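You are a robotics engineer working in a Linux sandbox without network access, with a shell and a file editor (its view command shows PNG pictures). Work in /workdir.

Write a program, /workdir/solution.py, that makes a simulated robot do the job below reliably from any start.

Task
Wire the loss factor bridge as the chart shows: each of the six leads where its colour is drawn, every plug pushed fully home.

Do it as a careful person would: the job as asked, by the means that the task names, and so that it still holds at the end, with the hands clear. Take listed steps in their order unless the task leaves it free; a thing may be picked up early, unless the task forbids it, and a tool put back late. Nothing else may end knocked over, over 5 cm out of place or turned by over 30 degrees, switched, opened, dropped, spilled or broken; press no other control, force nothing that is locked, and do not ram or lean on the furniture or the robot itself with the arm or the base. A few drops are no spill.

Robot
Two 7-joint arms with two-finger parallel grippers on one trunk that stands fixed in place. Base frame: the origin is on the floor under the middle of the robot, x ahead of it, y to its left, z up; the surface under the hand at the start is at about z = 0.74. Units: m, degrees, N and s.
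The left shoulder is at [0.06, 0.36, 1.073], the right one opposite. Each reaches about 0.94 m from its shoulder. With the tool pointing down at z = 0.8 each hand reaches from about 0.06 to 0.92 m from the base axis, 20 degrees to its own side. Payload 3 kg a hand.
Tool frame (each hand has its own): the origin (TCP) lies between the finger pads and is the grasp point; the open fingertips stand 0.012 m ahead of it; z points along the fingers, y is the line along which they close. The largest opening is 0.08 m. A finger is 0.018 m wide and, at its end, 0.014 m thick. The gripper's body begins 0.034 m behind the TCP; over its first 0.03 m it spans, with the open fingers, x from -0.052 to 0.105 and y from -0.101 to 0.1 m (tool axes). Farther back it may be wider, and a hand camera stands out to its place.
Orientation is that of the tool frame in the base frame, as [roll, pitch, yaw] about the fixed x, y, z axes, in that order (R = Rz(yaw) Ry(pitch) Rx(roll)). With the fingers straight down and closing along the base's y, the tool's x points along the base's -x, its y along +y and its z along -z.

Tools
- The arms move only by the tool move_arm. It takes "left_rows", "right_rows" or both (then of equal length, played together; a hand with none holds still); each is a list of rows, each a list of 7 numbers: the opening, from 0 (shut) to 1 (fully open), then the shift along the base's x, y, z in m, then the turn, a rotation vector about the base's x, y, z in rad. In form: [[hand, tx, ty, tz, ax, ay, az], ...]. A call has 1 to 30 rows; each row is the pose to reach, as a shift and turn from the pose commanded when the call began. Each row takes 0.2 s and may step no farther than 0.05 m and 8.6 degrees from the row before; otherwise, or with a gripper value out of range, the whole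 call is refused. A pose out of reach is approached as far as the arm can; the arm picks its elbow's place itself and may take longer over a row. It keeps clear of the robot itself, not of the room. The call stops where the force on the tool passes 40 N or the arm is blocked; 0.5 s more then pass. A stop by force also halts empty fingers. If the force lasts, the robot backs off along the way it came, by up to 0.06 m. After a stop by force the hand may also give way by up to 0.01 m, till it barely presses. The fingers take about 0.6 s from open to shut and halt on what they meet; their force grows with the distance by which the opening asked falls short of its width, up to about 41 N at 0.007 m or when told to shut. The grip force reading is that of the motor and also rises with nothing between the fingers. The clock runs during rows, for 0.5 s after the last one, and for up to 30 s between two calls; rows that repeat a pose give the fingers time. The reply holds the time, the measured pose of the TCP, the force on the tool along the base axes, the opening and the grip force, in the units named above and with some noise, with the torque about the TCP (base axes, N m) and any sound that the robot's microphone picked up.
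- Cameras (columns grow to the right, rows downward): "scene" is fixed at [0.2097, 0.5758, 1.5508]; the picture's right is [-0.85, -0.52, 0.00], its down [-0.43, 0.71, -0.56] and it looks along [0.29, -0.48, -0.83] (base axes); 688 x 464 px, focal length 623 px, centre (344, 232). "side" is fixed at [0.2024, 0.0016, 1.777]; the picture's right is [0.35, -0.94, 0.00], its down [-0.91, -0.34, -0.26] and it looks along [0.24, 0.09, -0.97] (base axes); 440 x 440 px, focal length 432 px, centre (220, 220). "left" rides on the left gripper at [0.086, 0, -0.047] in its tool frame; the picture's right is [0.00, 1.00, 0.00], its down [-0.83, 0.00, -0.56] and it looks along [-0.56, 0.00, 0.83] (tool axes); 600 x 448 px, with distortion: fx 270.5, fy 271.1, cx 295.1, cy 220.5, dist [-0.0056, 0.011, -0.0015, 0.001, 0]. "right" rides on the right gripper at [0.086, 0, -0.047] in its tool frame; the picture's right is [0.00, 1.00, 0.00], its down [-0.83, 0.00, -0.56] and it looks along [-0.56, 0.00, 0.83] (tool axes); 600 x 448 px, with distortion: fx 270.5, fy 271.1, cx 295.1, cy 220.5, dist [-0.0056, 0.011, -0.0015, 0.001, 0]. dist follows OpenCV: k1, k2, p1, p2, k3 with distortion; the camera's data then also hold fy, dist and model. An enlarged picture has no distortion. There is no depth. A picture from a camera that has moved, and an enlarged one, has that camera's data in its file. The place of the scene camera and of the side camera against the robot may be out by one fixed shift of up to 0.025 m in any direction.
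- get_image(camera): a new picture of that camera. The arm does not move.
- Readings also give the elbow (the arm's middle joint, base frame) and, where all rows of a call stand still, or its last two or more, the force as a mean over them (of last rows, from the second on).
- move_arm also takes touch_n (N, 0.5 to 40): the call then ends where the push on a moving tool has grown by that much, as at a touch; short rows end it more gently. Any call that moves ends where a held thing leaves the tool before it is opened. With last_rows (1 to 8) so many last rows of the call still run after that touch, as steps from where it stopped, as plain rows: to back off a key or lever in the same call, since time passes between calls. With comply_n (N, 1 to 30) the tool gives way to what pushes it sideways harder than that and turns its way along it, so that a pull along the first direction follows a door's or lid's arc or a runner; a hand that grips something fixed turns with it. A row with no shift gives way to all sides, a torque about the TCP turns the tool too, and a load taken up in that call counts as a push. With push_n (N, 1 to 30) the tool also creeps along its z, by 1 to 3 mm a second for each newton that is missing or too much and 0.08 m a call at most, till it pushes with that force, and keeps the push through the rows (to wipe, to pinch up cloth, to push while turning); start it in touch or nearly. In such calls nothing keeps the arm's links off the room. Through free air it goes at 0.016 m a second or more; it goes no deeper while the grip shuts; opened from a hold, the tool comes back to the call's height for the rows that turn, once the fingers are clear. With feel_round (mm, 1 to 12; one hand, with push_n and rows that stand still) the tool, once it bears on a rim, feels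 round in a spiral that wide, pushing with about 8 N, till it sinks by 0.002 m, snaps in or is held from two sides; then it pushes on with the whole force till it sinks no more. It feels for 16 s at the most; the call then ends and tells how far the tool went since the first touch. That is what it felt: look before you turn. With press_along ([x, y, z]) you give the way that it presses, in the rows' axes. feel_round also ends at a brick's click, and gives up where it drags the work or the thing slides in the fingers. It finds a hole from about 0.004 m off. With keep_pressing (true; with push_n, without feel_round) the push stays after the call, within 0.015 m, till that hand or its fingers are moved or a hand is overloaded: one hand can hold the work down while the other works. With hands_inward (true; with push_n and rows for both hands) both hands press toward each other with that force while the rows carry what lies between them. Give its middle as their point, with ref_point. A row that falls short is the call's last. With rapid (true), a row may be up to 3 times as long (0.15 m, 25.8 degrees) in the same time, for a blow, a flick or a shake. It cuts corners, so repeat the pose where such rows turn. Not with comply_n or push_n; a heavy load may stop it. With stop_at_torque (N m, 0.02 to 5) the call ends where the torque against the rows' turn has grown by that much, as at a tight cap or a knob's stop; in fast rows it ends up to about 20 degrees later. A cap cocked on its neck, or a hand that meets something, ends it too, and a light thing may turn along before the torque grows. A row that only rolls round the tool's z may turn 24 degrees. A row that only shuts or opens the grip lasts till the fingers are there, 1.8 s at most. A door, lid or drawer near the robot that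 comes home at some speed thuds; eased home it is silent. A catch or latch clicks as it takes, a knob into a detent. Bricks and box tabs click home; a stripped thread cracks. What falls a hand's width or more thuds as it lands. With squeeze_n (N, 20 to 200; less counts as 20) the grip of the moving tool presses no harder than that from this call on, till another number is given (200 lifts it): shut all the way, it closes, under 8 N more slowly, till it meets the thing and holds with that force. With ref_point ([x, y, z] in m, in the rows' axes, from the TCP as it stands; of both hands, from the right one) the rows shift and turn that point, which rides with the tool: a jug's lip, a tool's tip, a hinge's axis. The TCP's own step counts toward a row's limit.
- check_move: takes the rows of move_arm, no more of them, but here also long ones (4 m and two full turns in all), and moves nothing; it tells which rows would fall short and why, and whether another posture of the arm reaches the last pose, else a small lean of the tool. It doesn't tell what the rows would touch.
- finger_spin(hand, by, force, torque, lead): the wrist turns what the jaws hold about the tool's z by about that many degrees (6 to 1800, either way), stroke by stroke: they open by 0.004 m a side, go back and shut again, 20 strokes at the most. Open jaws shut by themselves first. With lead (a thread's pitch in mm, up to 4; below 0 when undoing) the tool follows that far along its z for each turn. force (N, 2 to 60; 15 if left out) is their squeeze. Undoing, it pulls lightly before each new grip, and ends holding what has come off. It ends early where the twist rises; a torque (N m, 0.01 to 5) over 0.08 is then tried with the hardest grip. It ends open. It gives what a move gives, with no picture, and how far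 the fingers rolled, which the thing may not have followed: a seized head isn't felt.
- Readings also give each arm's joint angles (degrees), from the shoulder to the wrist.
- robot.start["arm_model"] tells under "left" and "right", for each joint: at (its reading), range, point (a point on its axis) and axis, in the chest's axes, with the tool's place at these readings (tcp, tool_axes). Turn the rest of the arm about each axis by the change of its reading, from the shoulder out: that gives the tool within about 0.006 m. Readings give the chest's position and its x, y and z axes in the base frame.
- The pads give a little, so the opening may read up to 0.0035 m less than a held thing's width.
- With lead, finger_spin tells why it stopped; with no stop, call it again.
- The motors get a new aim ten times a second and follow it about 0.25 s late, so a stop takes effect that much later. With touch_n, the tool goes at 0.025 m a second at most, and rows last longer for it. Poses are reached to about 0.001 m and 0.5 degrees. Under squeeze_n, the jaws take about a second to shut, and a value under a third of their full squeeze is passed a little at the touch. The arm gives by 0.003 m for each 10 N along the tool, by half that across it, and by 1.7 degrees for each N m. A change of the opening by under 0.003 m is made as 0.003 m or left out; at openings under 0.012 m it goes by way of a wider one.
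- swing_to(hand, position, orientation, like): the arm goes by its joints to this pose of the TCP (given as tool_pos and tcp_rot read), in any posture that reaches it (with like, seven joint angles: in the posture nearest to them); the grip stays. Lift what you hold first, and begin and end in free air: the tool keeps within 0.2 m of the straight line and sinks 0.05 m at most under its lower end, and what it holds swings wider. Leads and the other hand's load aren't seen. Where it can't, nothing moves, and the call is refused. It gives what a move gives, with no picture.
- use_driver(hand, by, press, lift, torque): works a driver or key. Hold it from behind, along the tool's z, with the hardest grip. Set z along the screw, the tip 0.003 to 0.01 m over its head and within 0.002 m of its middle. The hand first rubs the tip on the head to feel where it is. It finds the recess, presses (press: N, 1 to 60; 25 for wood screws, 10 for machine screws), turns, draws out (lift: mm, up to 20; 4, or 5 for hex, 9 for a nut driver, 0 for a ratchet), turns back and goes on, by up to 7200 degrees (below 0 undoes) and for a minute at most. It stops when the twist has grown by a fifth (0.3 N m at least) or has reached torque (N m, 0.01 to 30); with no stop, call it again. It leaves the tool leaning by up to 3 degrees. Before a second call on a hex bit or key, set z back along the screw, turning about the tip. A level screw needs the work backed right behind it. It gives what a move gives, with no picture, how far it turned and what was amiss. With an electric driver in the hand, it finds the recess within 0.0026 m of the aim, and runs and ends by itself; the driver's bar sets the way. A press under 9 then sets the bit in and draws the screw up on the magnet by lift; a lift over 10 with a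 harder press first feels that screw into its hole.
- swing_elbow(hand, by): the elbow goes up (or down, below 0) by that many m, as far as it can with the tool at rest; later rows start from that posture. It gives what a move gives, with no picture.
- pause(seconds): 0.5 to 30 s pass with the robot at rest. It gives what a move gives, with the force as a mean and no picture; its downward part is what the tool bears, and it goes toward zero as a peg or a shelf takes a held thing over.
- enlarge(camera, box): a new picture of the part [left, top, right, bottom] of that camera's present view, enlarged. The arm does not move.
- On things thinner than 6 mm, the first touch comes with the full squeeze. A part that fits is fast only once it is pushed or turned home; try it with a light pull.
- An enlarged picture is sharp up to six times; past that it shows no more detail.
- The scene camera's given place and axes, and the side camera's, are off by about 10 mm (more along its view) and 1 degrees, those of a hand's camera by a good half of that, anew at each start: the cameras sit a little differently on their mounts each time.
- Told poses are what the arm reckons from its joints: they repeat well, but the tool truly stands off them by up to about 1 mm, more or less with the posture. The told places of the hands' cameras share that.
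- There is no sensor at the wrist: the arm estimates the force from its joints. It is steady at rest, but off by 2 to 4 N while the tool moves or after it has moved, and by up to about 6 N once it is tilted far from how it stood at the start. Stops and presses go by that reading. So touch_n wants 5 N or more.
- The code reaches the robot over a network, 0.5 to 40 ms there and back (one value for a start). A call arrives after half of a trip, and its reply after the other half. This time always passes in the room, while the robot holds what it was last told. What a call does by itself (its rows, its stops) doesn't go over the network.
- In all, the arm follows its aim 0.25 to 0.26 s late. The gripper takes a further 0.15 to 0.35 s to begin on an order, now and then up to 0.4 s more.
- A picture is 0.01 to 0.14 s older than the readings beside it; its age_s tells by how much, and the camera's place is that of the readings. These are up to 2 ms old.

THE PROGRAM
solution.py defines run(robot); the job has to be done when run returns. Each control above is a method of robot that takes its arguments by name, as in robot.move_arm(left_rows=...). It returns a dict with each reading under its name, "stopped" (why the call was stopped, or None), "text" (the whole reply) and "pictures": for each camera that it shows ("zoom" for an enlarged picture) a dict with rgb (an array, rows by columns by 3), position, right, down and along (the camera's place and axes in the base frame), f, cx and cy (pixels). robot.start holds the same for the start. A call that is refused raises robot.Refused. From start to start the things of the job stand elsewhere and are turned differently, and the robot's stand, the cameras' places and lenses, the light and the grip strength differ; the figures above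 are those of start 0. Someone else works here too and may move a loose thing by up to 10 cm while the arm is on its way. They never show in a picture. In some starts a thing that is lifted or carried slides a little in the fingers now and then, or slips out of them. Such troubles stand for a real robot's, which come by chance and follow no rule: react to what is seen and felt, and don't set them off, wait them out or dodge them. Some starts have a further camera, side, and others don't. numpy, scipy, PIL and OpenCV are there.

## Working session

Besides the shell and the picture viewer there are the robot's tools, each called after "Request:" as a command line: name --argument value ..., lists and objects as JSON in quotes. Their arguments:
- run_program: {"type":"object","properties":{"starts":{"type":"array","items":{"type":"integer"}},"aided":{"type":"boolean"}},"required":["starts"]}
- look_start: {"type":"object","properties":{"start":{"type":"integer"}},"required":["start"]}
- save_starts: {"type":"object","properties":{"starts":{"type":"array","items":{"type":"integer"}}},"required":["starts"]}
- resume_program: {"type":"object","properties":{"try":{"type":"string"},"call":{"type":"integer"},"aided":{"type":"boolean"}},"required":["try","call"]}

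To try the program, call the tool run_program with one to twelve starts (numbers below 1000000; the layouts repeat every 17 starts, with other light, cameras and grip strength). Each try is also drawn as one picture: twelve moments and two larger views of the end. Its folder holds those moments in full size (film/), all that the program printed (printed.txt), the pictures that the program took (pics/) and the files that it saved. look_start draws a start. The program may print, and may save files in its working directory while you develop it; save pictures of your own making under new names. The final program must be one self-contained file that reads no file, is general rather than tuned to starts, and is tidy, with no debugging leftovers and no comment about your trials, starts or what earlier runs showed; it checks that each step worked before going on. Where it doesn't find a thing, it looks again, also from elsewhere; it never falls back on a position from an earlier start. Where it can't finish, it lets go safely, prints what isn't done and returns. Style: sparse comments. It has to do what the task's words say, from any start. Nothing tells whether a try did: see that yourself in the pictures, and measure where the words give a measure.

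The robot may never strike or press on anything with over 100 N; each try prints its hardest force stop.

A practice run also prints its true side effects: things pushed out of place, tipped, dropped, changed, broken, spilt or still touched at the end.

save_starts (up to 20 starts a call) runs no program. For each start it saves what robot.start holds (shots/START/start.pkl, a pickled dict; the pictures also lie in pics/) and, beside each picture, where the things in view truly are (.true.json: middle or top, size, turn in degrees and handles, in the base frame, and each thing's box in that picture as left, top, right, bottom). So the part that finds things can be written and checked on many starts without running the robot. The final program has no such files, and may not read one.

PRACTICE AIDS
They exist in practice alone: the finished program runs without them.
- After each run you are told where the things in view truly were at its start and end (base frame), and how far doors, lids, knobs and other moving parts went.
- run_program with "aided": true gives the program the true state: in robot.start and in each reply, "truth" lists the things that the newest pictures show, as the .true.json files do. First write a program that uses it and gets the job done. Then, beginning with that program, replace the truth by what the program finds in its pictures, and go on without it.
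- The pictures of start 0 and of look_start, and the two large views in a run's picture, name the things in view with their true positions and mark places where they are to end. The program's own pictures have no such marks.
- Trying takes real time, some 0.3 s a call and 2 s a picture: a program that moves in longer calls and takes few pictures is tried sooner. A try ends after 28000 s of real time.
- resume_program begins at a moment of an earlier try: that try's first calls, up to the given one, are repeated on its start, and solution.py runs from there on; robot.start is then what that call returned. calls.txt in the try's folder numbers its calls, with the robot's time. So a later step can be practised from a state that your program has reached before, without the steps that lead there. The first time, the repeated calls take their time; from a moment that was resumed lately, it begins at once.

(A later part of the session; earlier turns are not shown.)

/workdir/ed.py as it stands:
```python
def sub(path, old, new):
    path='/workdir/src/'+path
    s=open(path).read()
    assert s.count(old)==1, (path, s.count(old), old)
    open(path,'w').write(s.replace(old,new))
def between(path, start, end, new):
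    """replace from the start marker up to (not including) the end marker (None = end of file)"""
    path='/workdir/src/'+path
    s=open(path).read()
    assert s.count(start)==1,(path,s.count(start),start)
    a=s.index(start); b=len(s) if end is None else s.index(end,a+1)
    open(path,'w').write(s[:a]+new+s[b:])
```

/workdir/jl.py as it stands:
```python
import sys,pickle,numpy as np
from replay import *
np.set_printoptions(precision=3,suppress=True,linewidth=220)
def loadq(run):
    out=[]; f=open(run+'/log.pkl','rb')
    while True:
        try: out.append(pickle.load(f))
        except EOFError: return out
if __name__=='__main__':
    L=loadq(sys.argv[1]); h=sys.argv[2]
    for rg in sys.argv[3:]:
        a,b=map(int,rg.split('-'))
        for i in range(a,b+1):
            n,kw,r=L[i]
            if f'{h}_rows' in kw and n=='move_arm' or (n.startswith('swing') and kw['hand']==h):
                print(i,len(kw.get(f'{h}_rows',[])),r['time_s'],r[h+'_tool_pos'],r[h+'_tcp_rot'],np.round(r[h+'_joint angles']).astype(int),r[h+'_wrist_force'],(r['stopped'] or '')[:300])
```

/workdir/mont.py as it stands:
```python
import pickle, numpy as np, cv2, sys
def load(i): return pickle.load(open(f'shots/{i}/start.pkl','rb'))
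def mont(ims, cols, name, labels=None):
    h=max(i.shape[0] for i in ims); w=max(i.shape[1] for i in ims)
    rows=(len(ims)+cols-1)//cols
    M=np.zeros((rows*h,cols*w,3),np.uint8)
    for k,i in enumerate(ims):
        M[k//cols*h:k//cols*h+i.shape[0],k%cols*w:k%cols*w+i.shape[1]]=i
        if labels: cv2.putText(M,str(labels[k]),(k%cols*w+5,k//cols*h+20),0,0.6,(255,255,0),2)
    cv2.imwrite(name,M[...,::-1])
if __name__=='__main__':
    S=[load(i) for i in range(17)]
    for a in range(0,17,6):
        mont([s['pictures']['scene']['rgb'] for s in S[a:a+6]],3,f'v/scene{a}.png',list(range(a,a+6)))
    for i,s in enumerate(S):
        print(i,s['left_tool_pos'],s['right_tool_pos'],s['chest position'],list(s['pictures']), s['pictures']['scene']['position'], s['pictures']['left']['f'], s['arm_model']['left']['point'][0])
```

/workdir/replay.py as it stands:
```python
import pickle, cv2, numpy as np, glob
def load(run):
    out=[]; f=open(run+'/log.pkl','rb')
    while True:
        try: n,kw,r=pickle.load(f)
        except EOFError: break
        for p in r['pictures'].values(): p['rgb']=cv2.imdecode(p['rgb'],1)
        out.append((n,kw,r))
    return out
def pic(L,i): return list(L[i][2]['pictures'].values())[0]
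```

```bash
cd /workdir; python3 sm.py 012 | grep -v "cannot be reached" | grep -v '^ *$' | cut -c1-900; cat > lp.py <<'E'
import sys
from jl import *
from mont import mont
# lp.py run:call ... -> the last picture at or before each call ('end' = film end); L suffix = last table look
ims=[];lab=[];C={}
for a in sys.argv[1:]:
    r,c=a.split(':'); run='runs/%s_start%s'%tuple(r.split('.'))
    if c=='end':
        import glob; im=cv2.imread(sorted(glob.glob(run+'/film/*'))[-1])[...,::-1]; ims.append(cv2.resize(im,(600,int(600*im.shape[0]/im.shape[1])))[:448]); lab.append(a); continue
    L=C.setdefault(run,None) or loadq(run); C[run]=L
    look=c.endswith('L'); i=min(int(c.rstrip('L')),len(L)-1)
    while not (L[i][2]['pictures'] and (not look or L[i][1].get('box')==[70,0,530,345])): i-=1
    ims.append(cv2.imdecode(list(L[i][2]['pictures'].values())[0]['rgb'],1)); lab.append(f'{r}:{i}')
mont(ims,min(3,len(ims)),'v/a.png',lab)
E
python3 lp.py 012.10:222 012.4:384 012.9:201 012.6:562 012.6:828L 012.12:721L && echo ok
```

```text
012_start10 s s 114:S9l(-17,25,15°>-14,42) s s s 217:S11l(-13,21,-20°>-12,36) <g0/35/28 c8.97> real 294 sim 266.1
012_start12 s s 113:P0l 156:P3l 193:P2l 242:S6r(-19,-5,-65°>-19,9) 268:P4r 318:S6l(-18,8,-55°>-19,9) 356:P5r 417:P8r 475:P10r(-50°) 537:P6r(-50°) 589:S1r(-8,-36,40°>-12,-6) 623:P7r 679:P1l 
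   real 1340 sim 907.9
012_start14 63:S9l(-14,35,-35°>-14,42) 88:S11l(-18,29,-35°>-14,34) 113:P0l s s s 228:P3l 265:P2l 306:S6l(-5,0,-20°>-13,9) 328:P5l 366:P6l 414:P4r 451:P8r 506:P10r(-55°) 565:S1r(-18,-31,-10°>-16,8) 613:P7r(-65°) 662:P1l 709:S11l(-15,34,0°>-26,3) 748:S9l(-19,34,45°>-13,9) s s s 850:P11r 910:P9r(70°) real 1792 sim 1230.9
012_start4 63:S9l(-8,37,-5°>-14,42) 
   71:!! the yellow plug slipped out of the left hand
   s s s 150:S11l(-9,31,-5°>-14,34) s s s 238:S7r(-17,-26,-5°>-14,-39) 278:S1r(-16,-19,30°>-14,-32) 306:P0l 352:S5l(-11,-4,5°>-18,-6) 379:S3l(-16,8,-40°>-25,8) <g0/35/28 c12.58> real 580 sim 484.5
012_start6 65:<cannot come over left > 84:S9r(-16,34,-15°>-10,38) <g0/35/-14 c2.12> 120:S9l(-11,38,-5°>-10,42) <g0/35/-14 c2.12> 142:S11l(-17,28,-15°>-12,34) 164:P0l 203:S3l(-10,19,-10°>-14,24) 226:S3l(-10,20,-15°>-16,24) 248:P2l 300:S6r(-4,6,-10°>-10,9) 334:P3l s s s 460:S5r(-9,-6,10°>-16,-8) s s s 561:P6r 
   562:!! the black plug is no longer where it was seen
   564:<no direct grip for 6 1> 573:S6r(-10,-11,-170°>-14,-2) 
   574:!! the black plug is no longer where it was seen
   585:P8r s s s 699:P5r s s s 828:<no direct grip for 6 N> 
   828:<no direct grip for 6 N> 
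   828:<no direct grip for 6 N> 
   828:<no direct grip for 6 N> 
   828:<no direct grip for 6 N> 
   828:<no direct grip for 6 N> 
   828:<no direct grip for 6 N> 
   real 1158 sim 953.6
012_start9 65:S2l(-5,6,-30°>-10,8) 88:P0l 132:S2l(-9,7,-40°>-12,8) 160:P3l 193:<no direct grip for 2 1> 196:S2l(-9,6,-45°>-12,10) <g0/35/28 c11.93> real 371 sim 245.7
ok
```

View /workdir/v/a.png

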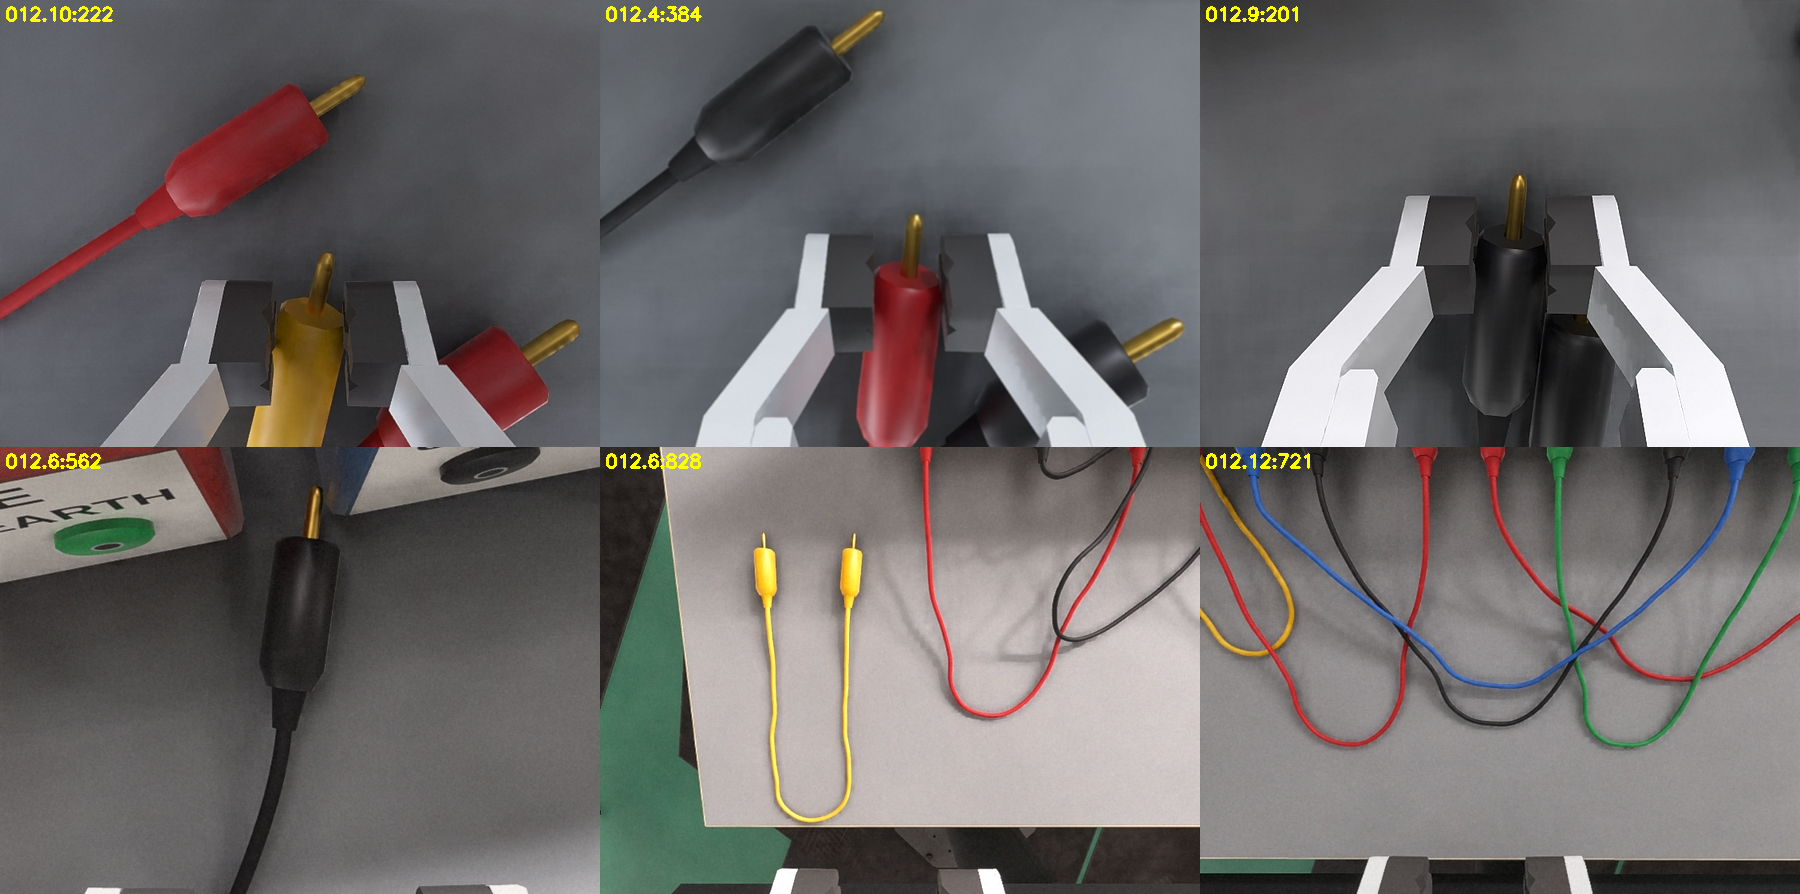

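```bash
cd /workdir && python3 lp.py 012.6:203L 012.6:226L 012.6:248L 012.6:300L 012.6:334L 012.6:460L && echo ok; grep -E "^\[(11[0-3]|[5-9][0-9])\] search" runs/012_start12/dbg.txt runs/012_start10/dbg.txt | head -2 | sed 's/[][(),]//g; s/'"'"'//g' | cut -c1-520
```

```text
ok
runs/012_start12/dbg.txt:57 search 0 red -0.09 -0.22 1.59 red -0.08 -0.15 1.53 blue -0.04 -0.41 1.49 blue -0.08 -0.36 1.49 green -0.09 -0.05 1.63 green -0.11 -0.11 1.61 black -0.19 -0.06 1.59 black -0.16 0.01 1.5 red -0.05 0.19 1.56 red -0.04 0.13 1.63
runs/012_start12/dbg.txt:83 search 1 red -0.09 -0.22 1.59 red -0.08 -0.15 1.52 blue -0.04 -0.41 1.51 blue -0.08 -0.36 1.47 green -0.09 -0.05 1.64 green -0.11 -0.11 1.6 black -0.19 -0.05 1.58 black -0.16 0.01 1.46 red -0.04 0.13 1.63 red -0.04 0.19 1.62 yellow -0.08 0.35 1.11 yellow -0.14 0.31 1.08 yellow -0.11 0.33 0.98
```

View /workdir/v/a.png

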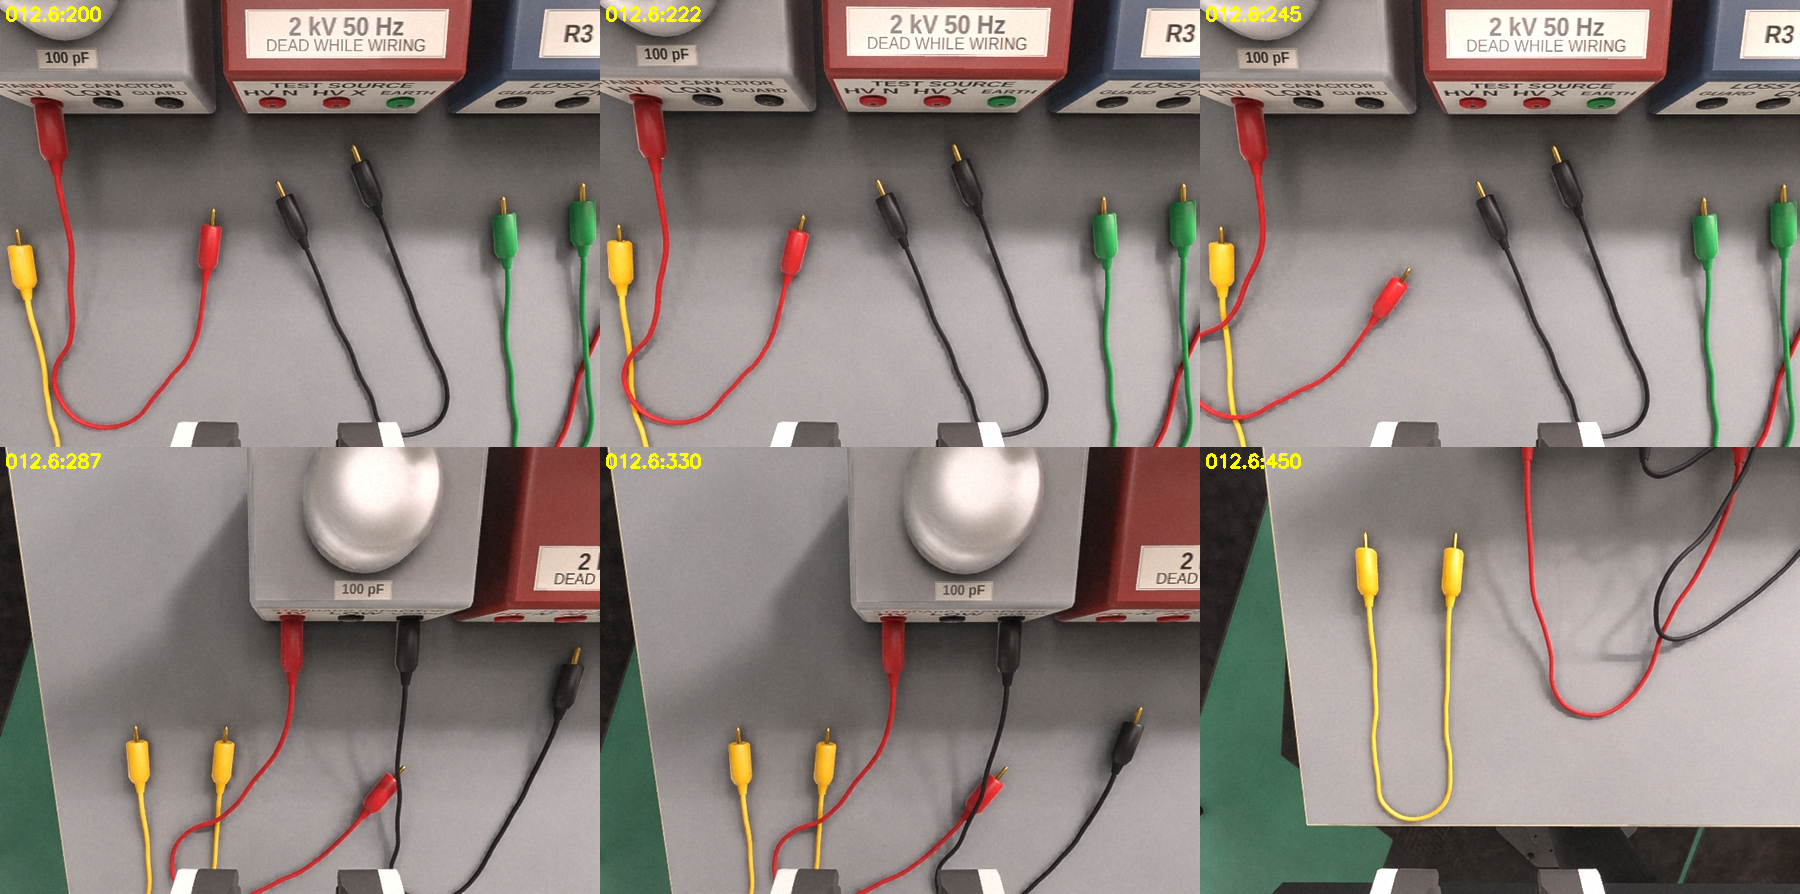

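```bash
cd /workdir && sed -n '/^\[334\]/,/^\[372\]/p' runs/012_start6/dbg.txt | grep -v "push " | cut -c1-110; python3 - <<'E'
from jl import *
from mont import mont
L=loadq('runs/012_start6'); idx=[i for i in range(334,380) if L[i][2]['pictures']][:6]
mont([cv2.imdecode(list(L[i][2]['pictures'].values())[0]['rgb'],1) for i in idx],3,'v/a.png',idx)
E
```

```text
[334] PLUG red [-0.143  0.206] -35 -> 3 left
[335]    fit [0.485 0.121 0.749] yaw -36.4 pitch -0.3 agree 0.88 1.00 score 1.37
[335]    grip 0 35 0 -0.006 0.0045 cost 0.98
[338]    gap 0.0151 26.4 [0.001 0.    0.001] [0.2921, 0.5841, 1.1239]
[349]    hole 2 [-0.3 -0.   0.4]
[350]    held: along 0.9 across -0.1 up -1.1 yaw -0.5 pitch 0.3 agree 0.83 1.00
[352]    pre [-2.8 -0.1  0.2] [-2.2  0.4  1.2] [0.36, 0.4571, 1.1569]
[353]    stage1 [ 5.7 -0.2  0.1] [-6.2  0.3 -1.3]
[366]    seated 3 [-0.8 -0.  -0. ] agree 0.88
[368] plan 0.01 [(5, 0.0), (6, 0.05), (8, 0.0), (4, 0.02), (10, 0.0)]
[378] search 0 [('green', [-0.08, -0.12], 1.63), ('green', [-0.09, -0.06], 1.63), ('red', [-0.1, -0.17], 1.61)
[406] search 1 [('yellow', [-0.11, 0.42], 1.64), ('yellow', [-0.11, 0.35], 1.63), ('green', [-0.09, -0.06], 1.
[429] search 2 [('red', [-0.11, -0.23], 1.64), ('blue', [-0.07, -0.3], 1.62), ('green', [-0.08, -0.12], 1.62),
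[450] plan 0.94 [(6, 0.5), (4, 0.03), (5, 0.41), (8, 0.0), (10, 0.0)]
[450]    victim 5 now 4.68 best 2.76
[460] SHIFT 5 green [-0.089 -0.059] 10 -> [-0.16  -0.075] right
[461]    fit [ 0.538 -0.143  0.748] yaw 10.6 pitch -0.9 agree 1.00 0.98 score 1.62
[461]    grip 0 35 0 -0.006 0.0045 cost 0.24
[464]    gap 0.0149 26.1 [-0.     0.     0.001] [0.3168, -0.5301, 1.1829]
[476] search 0 [('green', [-0.08, -0.12], 1.64), ('yellow', [-0.11, 0.35], 1.59), ('yellow', [-0.11, 0.42], 1.
[505] search 1 [('yellow', [-0.11, 0.42], 1.65), ('yellow', [-0.11, 0.35], 1.63), ('green', [-0.16, -0.07], 1.
[528] search 2 [('red', [-0.11, -0.23], 1.64), ('blue', [-0.07, -0.3], 1.61), ('red', [-0.1, -0.17], 1.6), ('b
[549] plan 0.45 [(6, 0.5), (8, 0.0), (5, 0.01), (4, 0.02), (10, 0.0)]
[561] PLUG black [-0.033  0.01 ] -25 -> 6 right
[562] !! the black plug is no longer where it was seen
[564] plan 0.75 [(6, 0.8), (8, 0.0), (5, 0.01), (4, 0.02), (10, 0.0)]
[564] no direct grip for 6 11.060238095238097
[573] SHIFT 6 black [-0.103 -0.113] -170 -> [-0.145 -0.015] right
[574] !! the black plug is no longer where it was seen
[576] plan -0.04 [(8, 0.0), (5, 0.0), (4, 0.02), (10, 0.0)]
[585] PLUG green [-0.08  -0.123] 10 -> 8 right
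[586]    fit [ 0.547 -0.205  0.748] yaw 7.5 pitch -1.0 agree 1.00 1.00 score 1.57
[586]    grip 0 35 0 -0.006 0.0045 cost 0.17
[589]    gap 0.0149 26.0 [ 0.001 -0.     0.001] [0.2749, -0.595, 1.1462]
[598]    hole 2 [ 0.3  0.4 -0.3]
[599]    held: along -0.0 across 0.2 up -1.0 yaw -0.2 pitch 0.1 agree 0.95 1.00
[601]    pre [-2.3  0.2 -0.2] [-1.8  0.4 -0.3] [0.2889, -0.5791, 1.1541]
[602]    stage1 [ 4.7  0.3 -0.2] [-4.6 -0.7 -1.9]
[614]    seated 8 [0.1 0.7 0. ] agree 1.00
[616] search 0 [('red', [-0.1, -0.17], 1.51), ('yellow', [-0.11, 0.35], 1.61), ('yellow', [-0.11, 0.42], 1.55)
[643] search 1 [('yellow', [-0.11, 0.42], 1.65), ('yellow', [-0.11, 0.35], 1.63), ('green', [-0.11, -0.04], 1.
[666] search 2 [('red', [-0.11, -0.23], 1.64), ('red', [-0.1, -0.17], 1.61), ('blue', [-0.07, -0.3], 1.61), ('
[687] plan 1.05 [(5, 0.0), (6, 1.0), (4, 0.02), (10, 0.0)]
[699] PLUG green [-0.105 -0.039] 5 -> 5 right
[700]    fit [ 0.522 -0.122  0.749] yaw 4.7 pitch -0.9 agree 1.00 1.00 score 1.61
[700]    grip 0 35 0 -0.006 0.0045 cost 0.25
[703]    gap 0.0149 26.1 [ 0.    -0.001  0.   ] [0.328, -0.509, 1.1859]
[712]    hole 2 [-0.1  0.2  0. ]
[713]    held: along 0.8 across -0.0 up -3.0 yaw 0.9 pitch 8.8 agree 0.99 1.00
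[715]    pre [-3.1 -0.1  0.1] [-1.  -0.7 -0.7] [0.3619, -0.448, 1.1622]
[716]     move_arm stopped: stopped in row 7 (right hand): the force on the tool changed by as much as was ask
[716]    stage1 [ 5.1  0.1 -0.1] [-1.7 -0.2  0.3]
[738]    seated 5 [-3.8  1.1  0.3] agree 1.00
[741]    gap 0.0149 25.8 [ 0.    -0.    -0.001] [0.364, -0.437, 1.1657]
[755]    seated 5 [-0.5  0.7  0.3] agree 1.00
[757] search 0 [('yellow', [-0.11, 0.35], 1.6), ('yellow', [-0.11, 0.42], 1.52), ('black', [-0.12, -0.16], 0.9
[784] search 1 [('yellow', [-0.11, 0.42], 1.64), ('yellow', [-0.11, 0.35], 1.63), ('red', [-0.1, -0.17], 1.64)
[807] search 2 [('red', [-0.1, -0.17], 1.63), ('red', [-0.11, -0.24], 1.61), ('blue', [-0.07, -0.3], 1.61), ('
[828] plan 0.96 [(6, 1.0), (4, 0.02), (10, 0.0)]
[828] no direct grip for 6 None
[828] !! a black plug cannot be reached
[828] plan 0.96 [(6, 1.0), (4, 0.02), (10, 0.0)]
[828] no direct grip for 6 None
[828] !! a black plug cannot be reached
[828] plan 0.96 [(6, 1.0), (4, 0.02), (10, 0.0)]
[828] no direct grip for 6 None
[828] !! a black plug cannot be reached
[828] plan 0.96 [(6, 1.0), (4, 0.02), (10, 0.0)]
[828] no direct grip for 6 None
[828] !! a black plug cannot be reached
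[828] plan 0.96 [(6, 1.0), (4, 0.02), (10, 0.0)]
[828] no direct grip for 6 None
[828] !! a black plug cannot be reached
[828] plan 0.96 [(6, 1.0), (4, 0.02), (10, 0.0)]
[828] no direct grip for 6 None
[828] !! a black plug cannot be reached
[828] plan 0.96 [(6, 1.0), (4, 0.02), (10, 0.0)]
[828] no direct grip for 6 None
[828] !! a black plug cannot be reached
[832] !! filled [0, 2, 3, 5, 8]
[832] real 1158 sim 953.6
```

```bash
cd /workdir && wc -l src/*.py && cat src/10_base.py
```

```text
  269 src/10_base.py
  154 src/20_sockets.py
  147 src/30_plugs.py
  130 src/40_table.py
   92 src/45_cables.py
  110 src/50_grips.py
  160 src/60_hand.py
  317 src/70_job.py
   34 src/debug.py
   12 src/probe.py
   16 src/survey_main.py
 1441 total
"""Wires the loss factor bridge: six leads, twelve plugs, as the chart shows."""
import contextlib
import functools
import itertools

import cv2
import numpy as np
from scipy import ndimage
from scipy.optimize import least_squares
from scipy.spatial.transform import Rotation

TABLE_Z = 0.74
SOCKET_Z = TABLE_Z + 0.040
CARRY_Z = TABLE_Z + 0.085
TRAVEL_Z = TABLE_Z + 0.140
UP = np.array([0.0, 0.0, 1.0])
SIDE = {"left": 1, "right": -1}
FULL_GAP = 0.08
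ELBOW_OUT = 55

# The sockets from left to right: capacitor 0-2, source 3-5, bridge 6-9, specimen 10-11.
SOCKET_COLOURS = ("red", "black", "black", "red", "red", "green", "black", "black", "green", "black", "red", "black")
WIRING = {(0, 3): "red", (2, 6): "black", (5, 8): "green", (4, 10): "red", (1, 7): "blue", (9, 11): "yellow"}
LEAD_OF = {socket: lead for lead in WIRING for socket in lead}
MATE = {socket: sum(lead) - socket for socket, lead in LEAD_OF.items()}
SOCKET_SPOTS = 0.286 - np.array([0, 42, 84, 155, 199, 243, 319, 361, 403, 445, 526, 572]) / 1000


class Trouble(Exception):
    """A step did not work."""


def unit(v):
    return np.asarray(v, float) / np.linalg.norm(v)


def wrap(angle):
    return (angle + 180.0) % 360.0 - 180.0


def heading(yaw):
    return np.array([np.cos(np.radians(yaw)), np.sin(np.radians(yaw)), 0.0])


def yaw_of(v):
    return float(np.degrees(np.arctan2(v[1], v[0])))


FINGERS_DOWN = np.diag([1.0, -1.0, -1.0])


def attitude(angles):
    """Tool axes for (yaw, tilt, roll): the camera side faces yaw and the fingers lean that way by tilt."""
    yaw, tilt, roll = angles
    return Rotation.from_euler("ZXY", [yaw, roll, -tilt], degrees=True).as_matrix() @ FINGERS_DOWN


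def angles_of(axes, near_yaw):
    yaw, roll, pitch = Rotation.from_matrix(axes @ FINGERS_DOWN).as_euler("ZXY", degrees=True)
    return np.array([near_yaw + wrap(yaw - near_yaw), -pitch, roll])


class View:
    """A picture with its camera model, corrected by the hand's measured camera mount."""

    def __init__(self, picture, mount):
        self.rgb = picture.get("rgb")
        self.told_axes = np.stack([picture["right"], picture["down"], picture["along"]], 1)
        self.told_position = np.array(picture["position"], float)
        self.focal = np.array([picture["f"], picture.get("fy", picture["f"])])
        self.centre = np.array([picture["cx"], picture["cy"]]) - 0.5
        self.dist = np.array(picture.get("dist", np.zeros(5)), float)
        self.set_mount(mount)

    def set_mount(self, mount):
        self.axes = self.told_axes @ Rotation.from_rotvec(mount[:3]).as_matrix()
        self.position = self.told_position + self.told_axes @ mount[3:]

    def project(self, points):
        local = (np.asarray(points, float) - self.position) @ self.axes
        n = local[..., :2] / np.maximum(local[..., 2:], 1e-3)
        if self.dist.any():
            k1, k2, p1, p2, k3 = self.dist
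            x, y = np.clip(n[..., 0], -2, 2), np.clip(n[..., 1], -2, 2)
            r2 = x * x + y * y
            gain = 1 + r2 * (k1 + r2 * (k2 + r2 * k3))
            n = np.stack([x * gain + 2 * p1 * x * y + p2 * (r2 + 2 * x * x),
                          y * gain + 2 * p2 * x * y + p1 * (r2 + 2 * y * y)], -1)
        return n * self.focal + self.centre

    def depth(self, points):
        return (np.asarray(points) - self.position) @ self.axes[:, 2]

    def rays(self, pixels):
        n = (np.asarray(pixels, float).reshape(-1, 1, 2) - self.centre) / self.focal
        n = cv2.undistortPoints(n, np.eye(3), self.dist).reshape(-1, 2)
        return np.c_[n, np.ones(len(n))] @ self.axes.T

    def on_level(self, pixels, z):
        d = self.rays(pixels)
        return self.position + d * ((z - self.position[2]) / np.minimum(d[:, 2], -1e-3))[:, None]

    def sees(self, points, margin=2):
        uv = self.project(points)
        rows, cols = self.rgb.shape[:2]
        return ((uv >= margin) & (uv <= np.array([cols, rows]) - 1 - margin)).all(-1)

    def sample(self, grid, image=None):
        uv = self.project(grid).astype(np.float32)
        image = self.rgb if image is None else image
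        return cv2.remap(image, uv[..., 0], uv[..., 1], cv2.INTER_LINEAR, borderMode=cv2.BORDER_REPLICATE)


class Arm:
    """One arm: keeps its commanded pose, moves it along straight lines and takes pictures."""

    def __init__(self, robot, name):
        self.robot, self.name, self.side = robot, name, SIDE[name]
        self.reply = robot.start
        self.angles = np.array([180.0 * self.side, 0.0, 0.0])
        self.sync()
        self.gap = min(self.read("finger_gap"), FULL_GAP)
        self.mount, self.row = np.zeros(6), None
        self.lens = robot.start["pictures"][name]
        camera = View(self.lens, self.mount)
        self.camera_at = (camera.position - self.position) @ self.axes()
        self.camera_axes = self.axes().T @ camera.axes

    def read(self, what):
        return self.reply[f"{self.name}_{what}"]

    def at(self):
        return np.array(self.read("tool_pos"))

    def axes(self):
        return Rotation.from_euler("xyz", self.read("tcp_rot"), degrees=True).as_matrix()

    def force(self):
        return np.array(self.read("wrist_force"))

    def sync(self):
        self.position, self.angles = self.at(), angles_of(self.axes(), self.angles[0])

    def step_to(self, position, angles, gap):
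        turn = Rotation.from_matrix(attitude(angles) @ attitude(self.angles).T).as_rotvec()
        return [float(v) for v in (gap / FULL_GAP, *(position - self.position), *turn)]

    def poses_along(self, waypoints, step, turn):
        poses, (p0, a0) = [], (self.position, self.angles)
        for p1, a1 in waypoints:
            p1 = p0 if p1 is None else np.array(p1, float)
            a1 = a0 if a1 is None else np.array(a1, float)
            n = int(np.ceil(max(np.linalg.norm(p1 - p0) / step, np.linalg.norm(a1 - a0) / turn, 1e-6)))
            poses += [(p0 + (p1 - p0) * k / n, a0 + (a1 - a0) * k / n) for k in range(1, n + 1)]
            p0, a0 = p1, a1
        return poses

    def can_reach(self, position, angles):
        rows = [self.step_to(position, angles, self.gap)]
        text = self.robot.check_move(**{f"{self.name}_rows": rows})["text"]
        if "fall short" in text: dbg("   check", self.name, text[:260])  # DBG
        return "fall short" not in text

    def follow(self, waypoints, gap=None, step=0.04, turn=7.0, rest=1, pressing=False, **options):
        """Moves through (position, angles) waypoints; True if the last one was reached."""
        self.gap = self.gap if gap is None else gap
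        poses = self.poses_along(waypoints, step, turn)
        poses += [poses[-1]] * rest
        reached = True
        while poses and reached:
            count = 30 if all(abs(a[0] - self.angles[0]) < 150 for _, a in poses[:30]) else 20
            batch, poses = poses[:count], poses[count:]
            rows = [self.step_to(p, a, self.gap) for p, a in batch]
            self.reply = self.robot.move_arm(**{f"{self.name}_rows": rows}, **options)
            self.position, self.angles = batch[-1]
            off_turn = Rotation.from_matrix(self.axes() @ attitude(self.angles).T).magnitude()
            reached = not self.reply["stopped"] and np.linalg.norm(self.at() - self.position) < 0.015 and off_turn < 0.07
        if not (pressing and reached):
            self.sync()
        return reached

    def go(self, position=None, angles=None, **options):
        return self.follow([(position, angles)], **options)

    def camera(self, position=None, angles=None):
        """The camera model, without a picture, at the present or a given pose."""
        position = self.at() if position is None else position
        axes = self.axes() if angles is None else attitude(angles)
        right, down, along = (axes @ self.camera_axes).T
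        return View(dict(self.lens, position=position + axes @ self.camera_at, right=right, down=down, along=along),
                    self.mount)

    def aimed(self, target, distance, angles, lift=0.0):
        """The TCP position at which the camera looks at target, which shows lift degrees above the middle."""
        axes = attitude(angles)
        sight = axes @ self.camera_axes @ [0.0, -np.sin(np.radians(lift)), np.cos(np.radians(lift))]
        return np.asarray(target) - distance * sight - axes @ self.camera_at

    def picture(self, box=None):
        if box is None:
            return View(self.robot.get_image(camera=self.name)["pictures"][self.name], self.mount)
        return View(self.robot.enlarge(camera=self.name, box=box)["pictures"]["zoom"], self.mount)

    def close_up(self, points, margin):
        """An enlarged picture that holds the points with a margin in metres round them."""
        camera = self.camera()
        points = np.atleast_2d(points)
        uv = camera.project(points)
        pad = margin * camera.focal[0] / max(camera.depth(points).min(), 0.03)
        size = np.array(camera.rgb.shape[1::-1])
        extent = np.clip(uv.max(0) - uv.min(0) + 2 * pad, size / 6, size)
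        corner = np.clip((uv.max(0) + uv.min(0) - extent) / 2, 0, size - extent)
        return self.picture([int(v) for v in (*corner, *(corner + extent))])

    def way_to(self, position, angles):
        """Waypoints that go up, across at a safe height and down."""
        position = np.array(position, float)
        way = [(np.r_[self.position[:2], TRAVEL_Z], None)] if self.position[2] < TRAVEL_Z - 0.005 else []
        if position[2] < TRAVEL_Z:
            way.append((np.r_[position[:2], TRAVEL_Z], (angles[0], min(angles[1], 20), angles[2])))
        return way + [(position, angles)]

    def swivel(self):
        """How far the elbow is swung outwards round the line from shoulder to wrist, and its height at no swing."""
        model = self.robot.start["arm_model"][self.name]
        points, turns = np.array(model["point"]), np.radians(np.subtract(self.read("joint angles"), model["at"]))
        wrist = points[4]
        for k in (3, 2, 1, 0):
            wrist = points[k] + Rotation.from_rotvec(turns[k] * unit(model["axis"][k])).apply(wrist - points[k])
        line = unit(wrist - points[0])
        elbow = np.subtract(self.read("elbow"), self.reply["chest position"]) - points[0]
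        up = unit(UP - line[2] * line)
        high, out = elbow @ up, self.side * elbow @ np.cross(up, line)
        return np.degrees(np.arctan2(out, high)), np.hypot(high, out) * up[2]

    def take_posture(self):
        """Swings the arm into the posture with the elbow out, in which the wrist has room on all sides."""
        spot, angles = np.array([0.45, 0.33 * self.side, 1.02]), (35 * self.side, 25, 0)
        self.follow(self.way_to(spot, self.angles))
        try:
            self.reply = self.robot.swing_to(
                hand=self.name, position=spot.tolist(), like=[-107, 59, 119, 159, -79, 72, -83],
                orientation=Rotation.from_matrix(attitude(angles)).as_euler("xyz", degrees=True).tolist())
        except self.robot.Refused as refusal:
            raise Trouble(f"the {self.name} arm cannot change its posture: {refusal}") from None
        self.angles[0] = angles[0]
        self.sync()

    def keep_elbow_out(self):
        swivel, height = self.swivel()
        if swivel > 3 and abs(swivel - ELBOW_OUT) > 12:
            by = height * (np.cos(np.radians(ELBOW_OUT)) - np.cos(np.radians(swivel)))
            with contextlib.suppress(self.robot.Refused):
                self.reply = self.robot.swing_elbow(hand=self.name, by=float(by))
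                self.sync()

    def travel(self, waypoints, rest=0, **options):
        """Follows the waypoints in short stages and keeps the elbow out; True if the last one was reached."""
        stages = self.poses_along(waypoints, 0.12, 30.0)
        for stage in stages:
            self.keep_elbow_out()
            if not self.follow([stage], rest=rest if stage is stages[-1] else 0, **options):
                return False
        return True

    def park(self):
        spot = np.array([0.48, 0.56 * self.side, 1.03])
        if np.linalg.norm(self.position - spot) > 0.02:
            self.travel(self.way_to(spot, (25 * self.side, 20, 0)))
```

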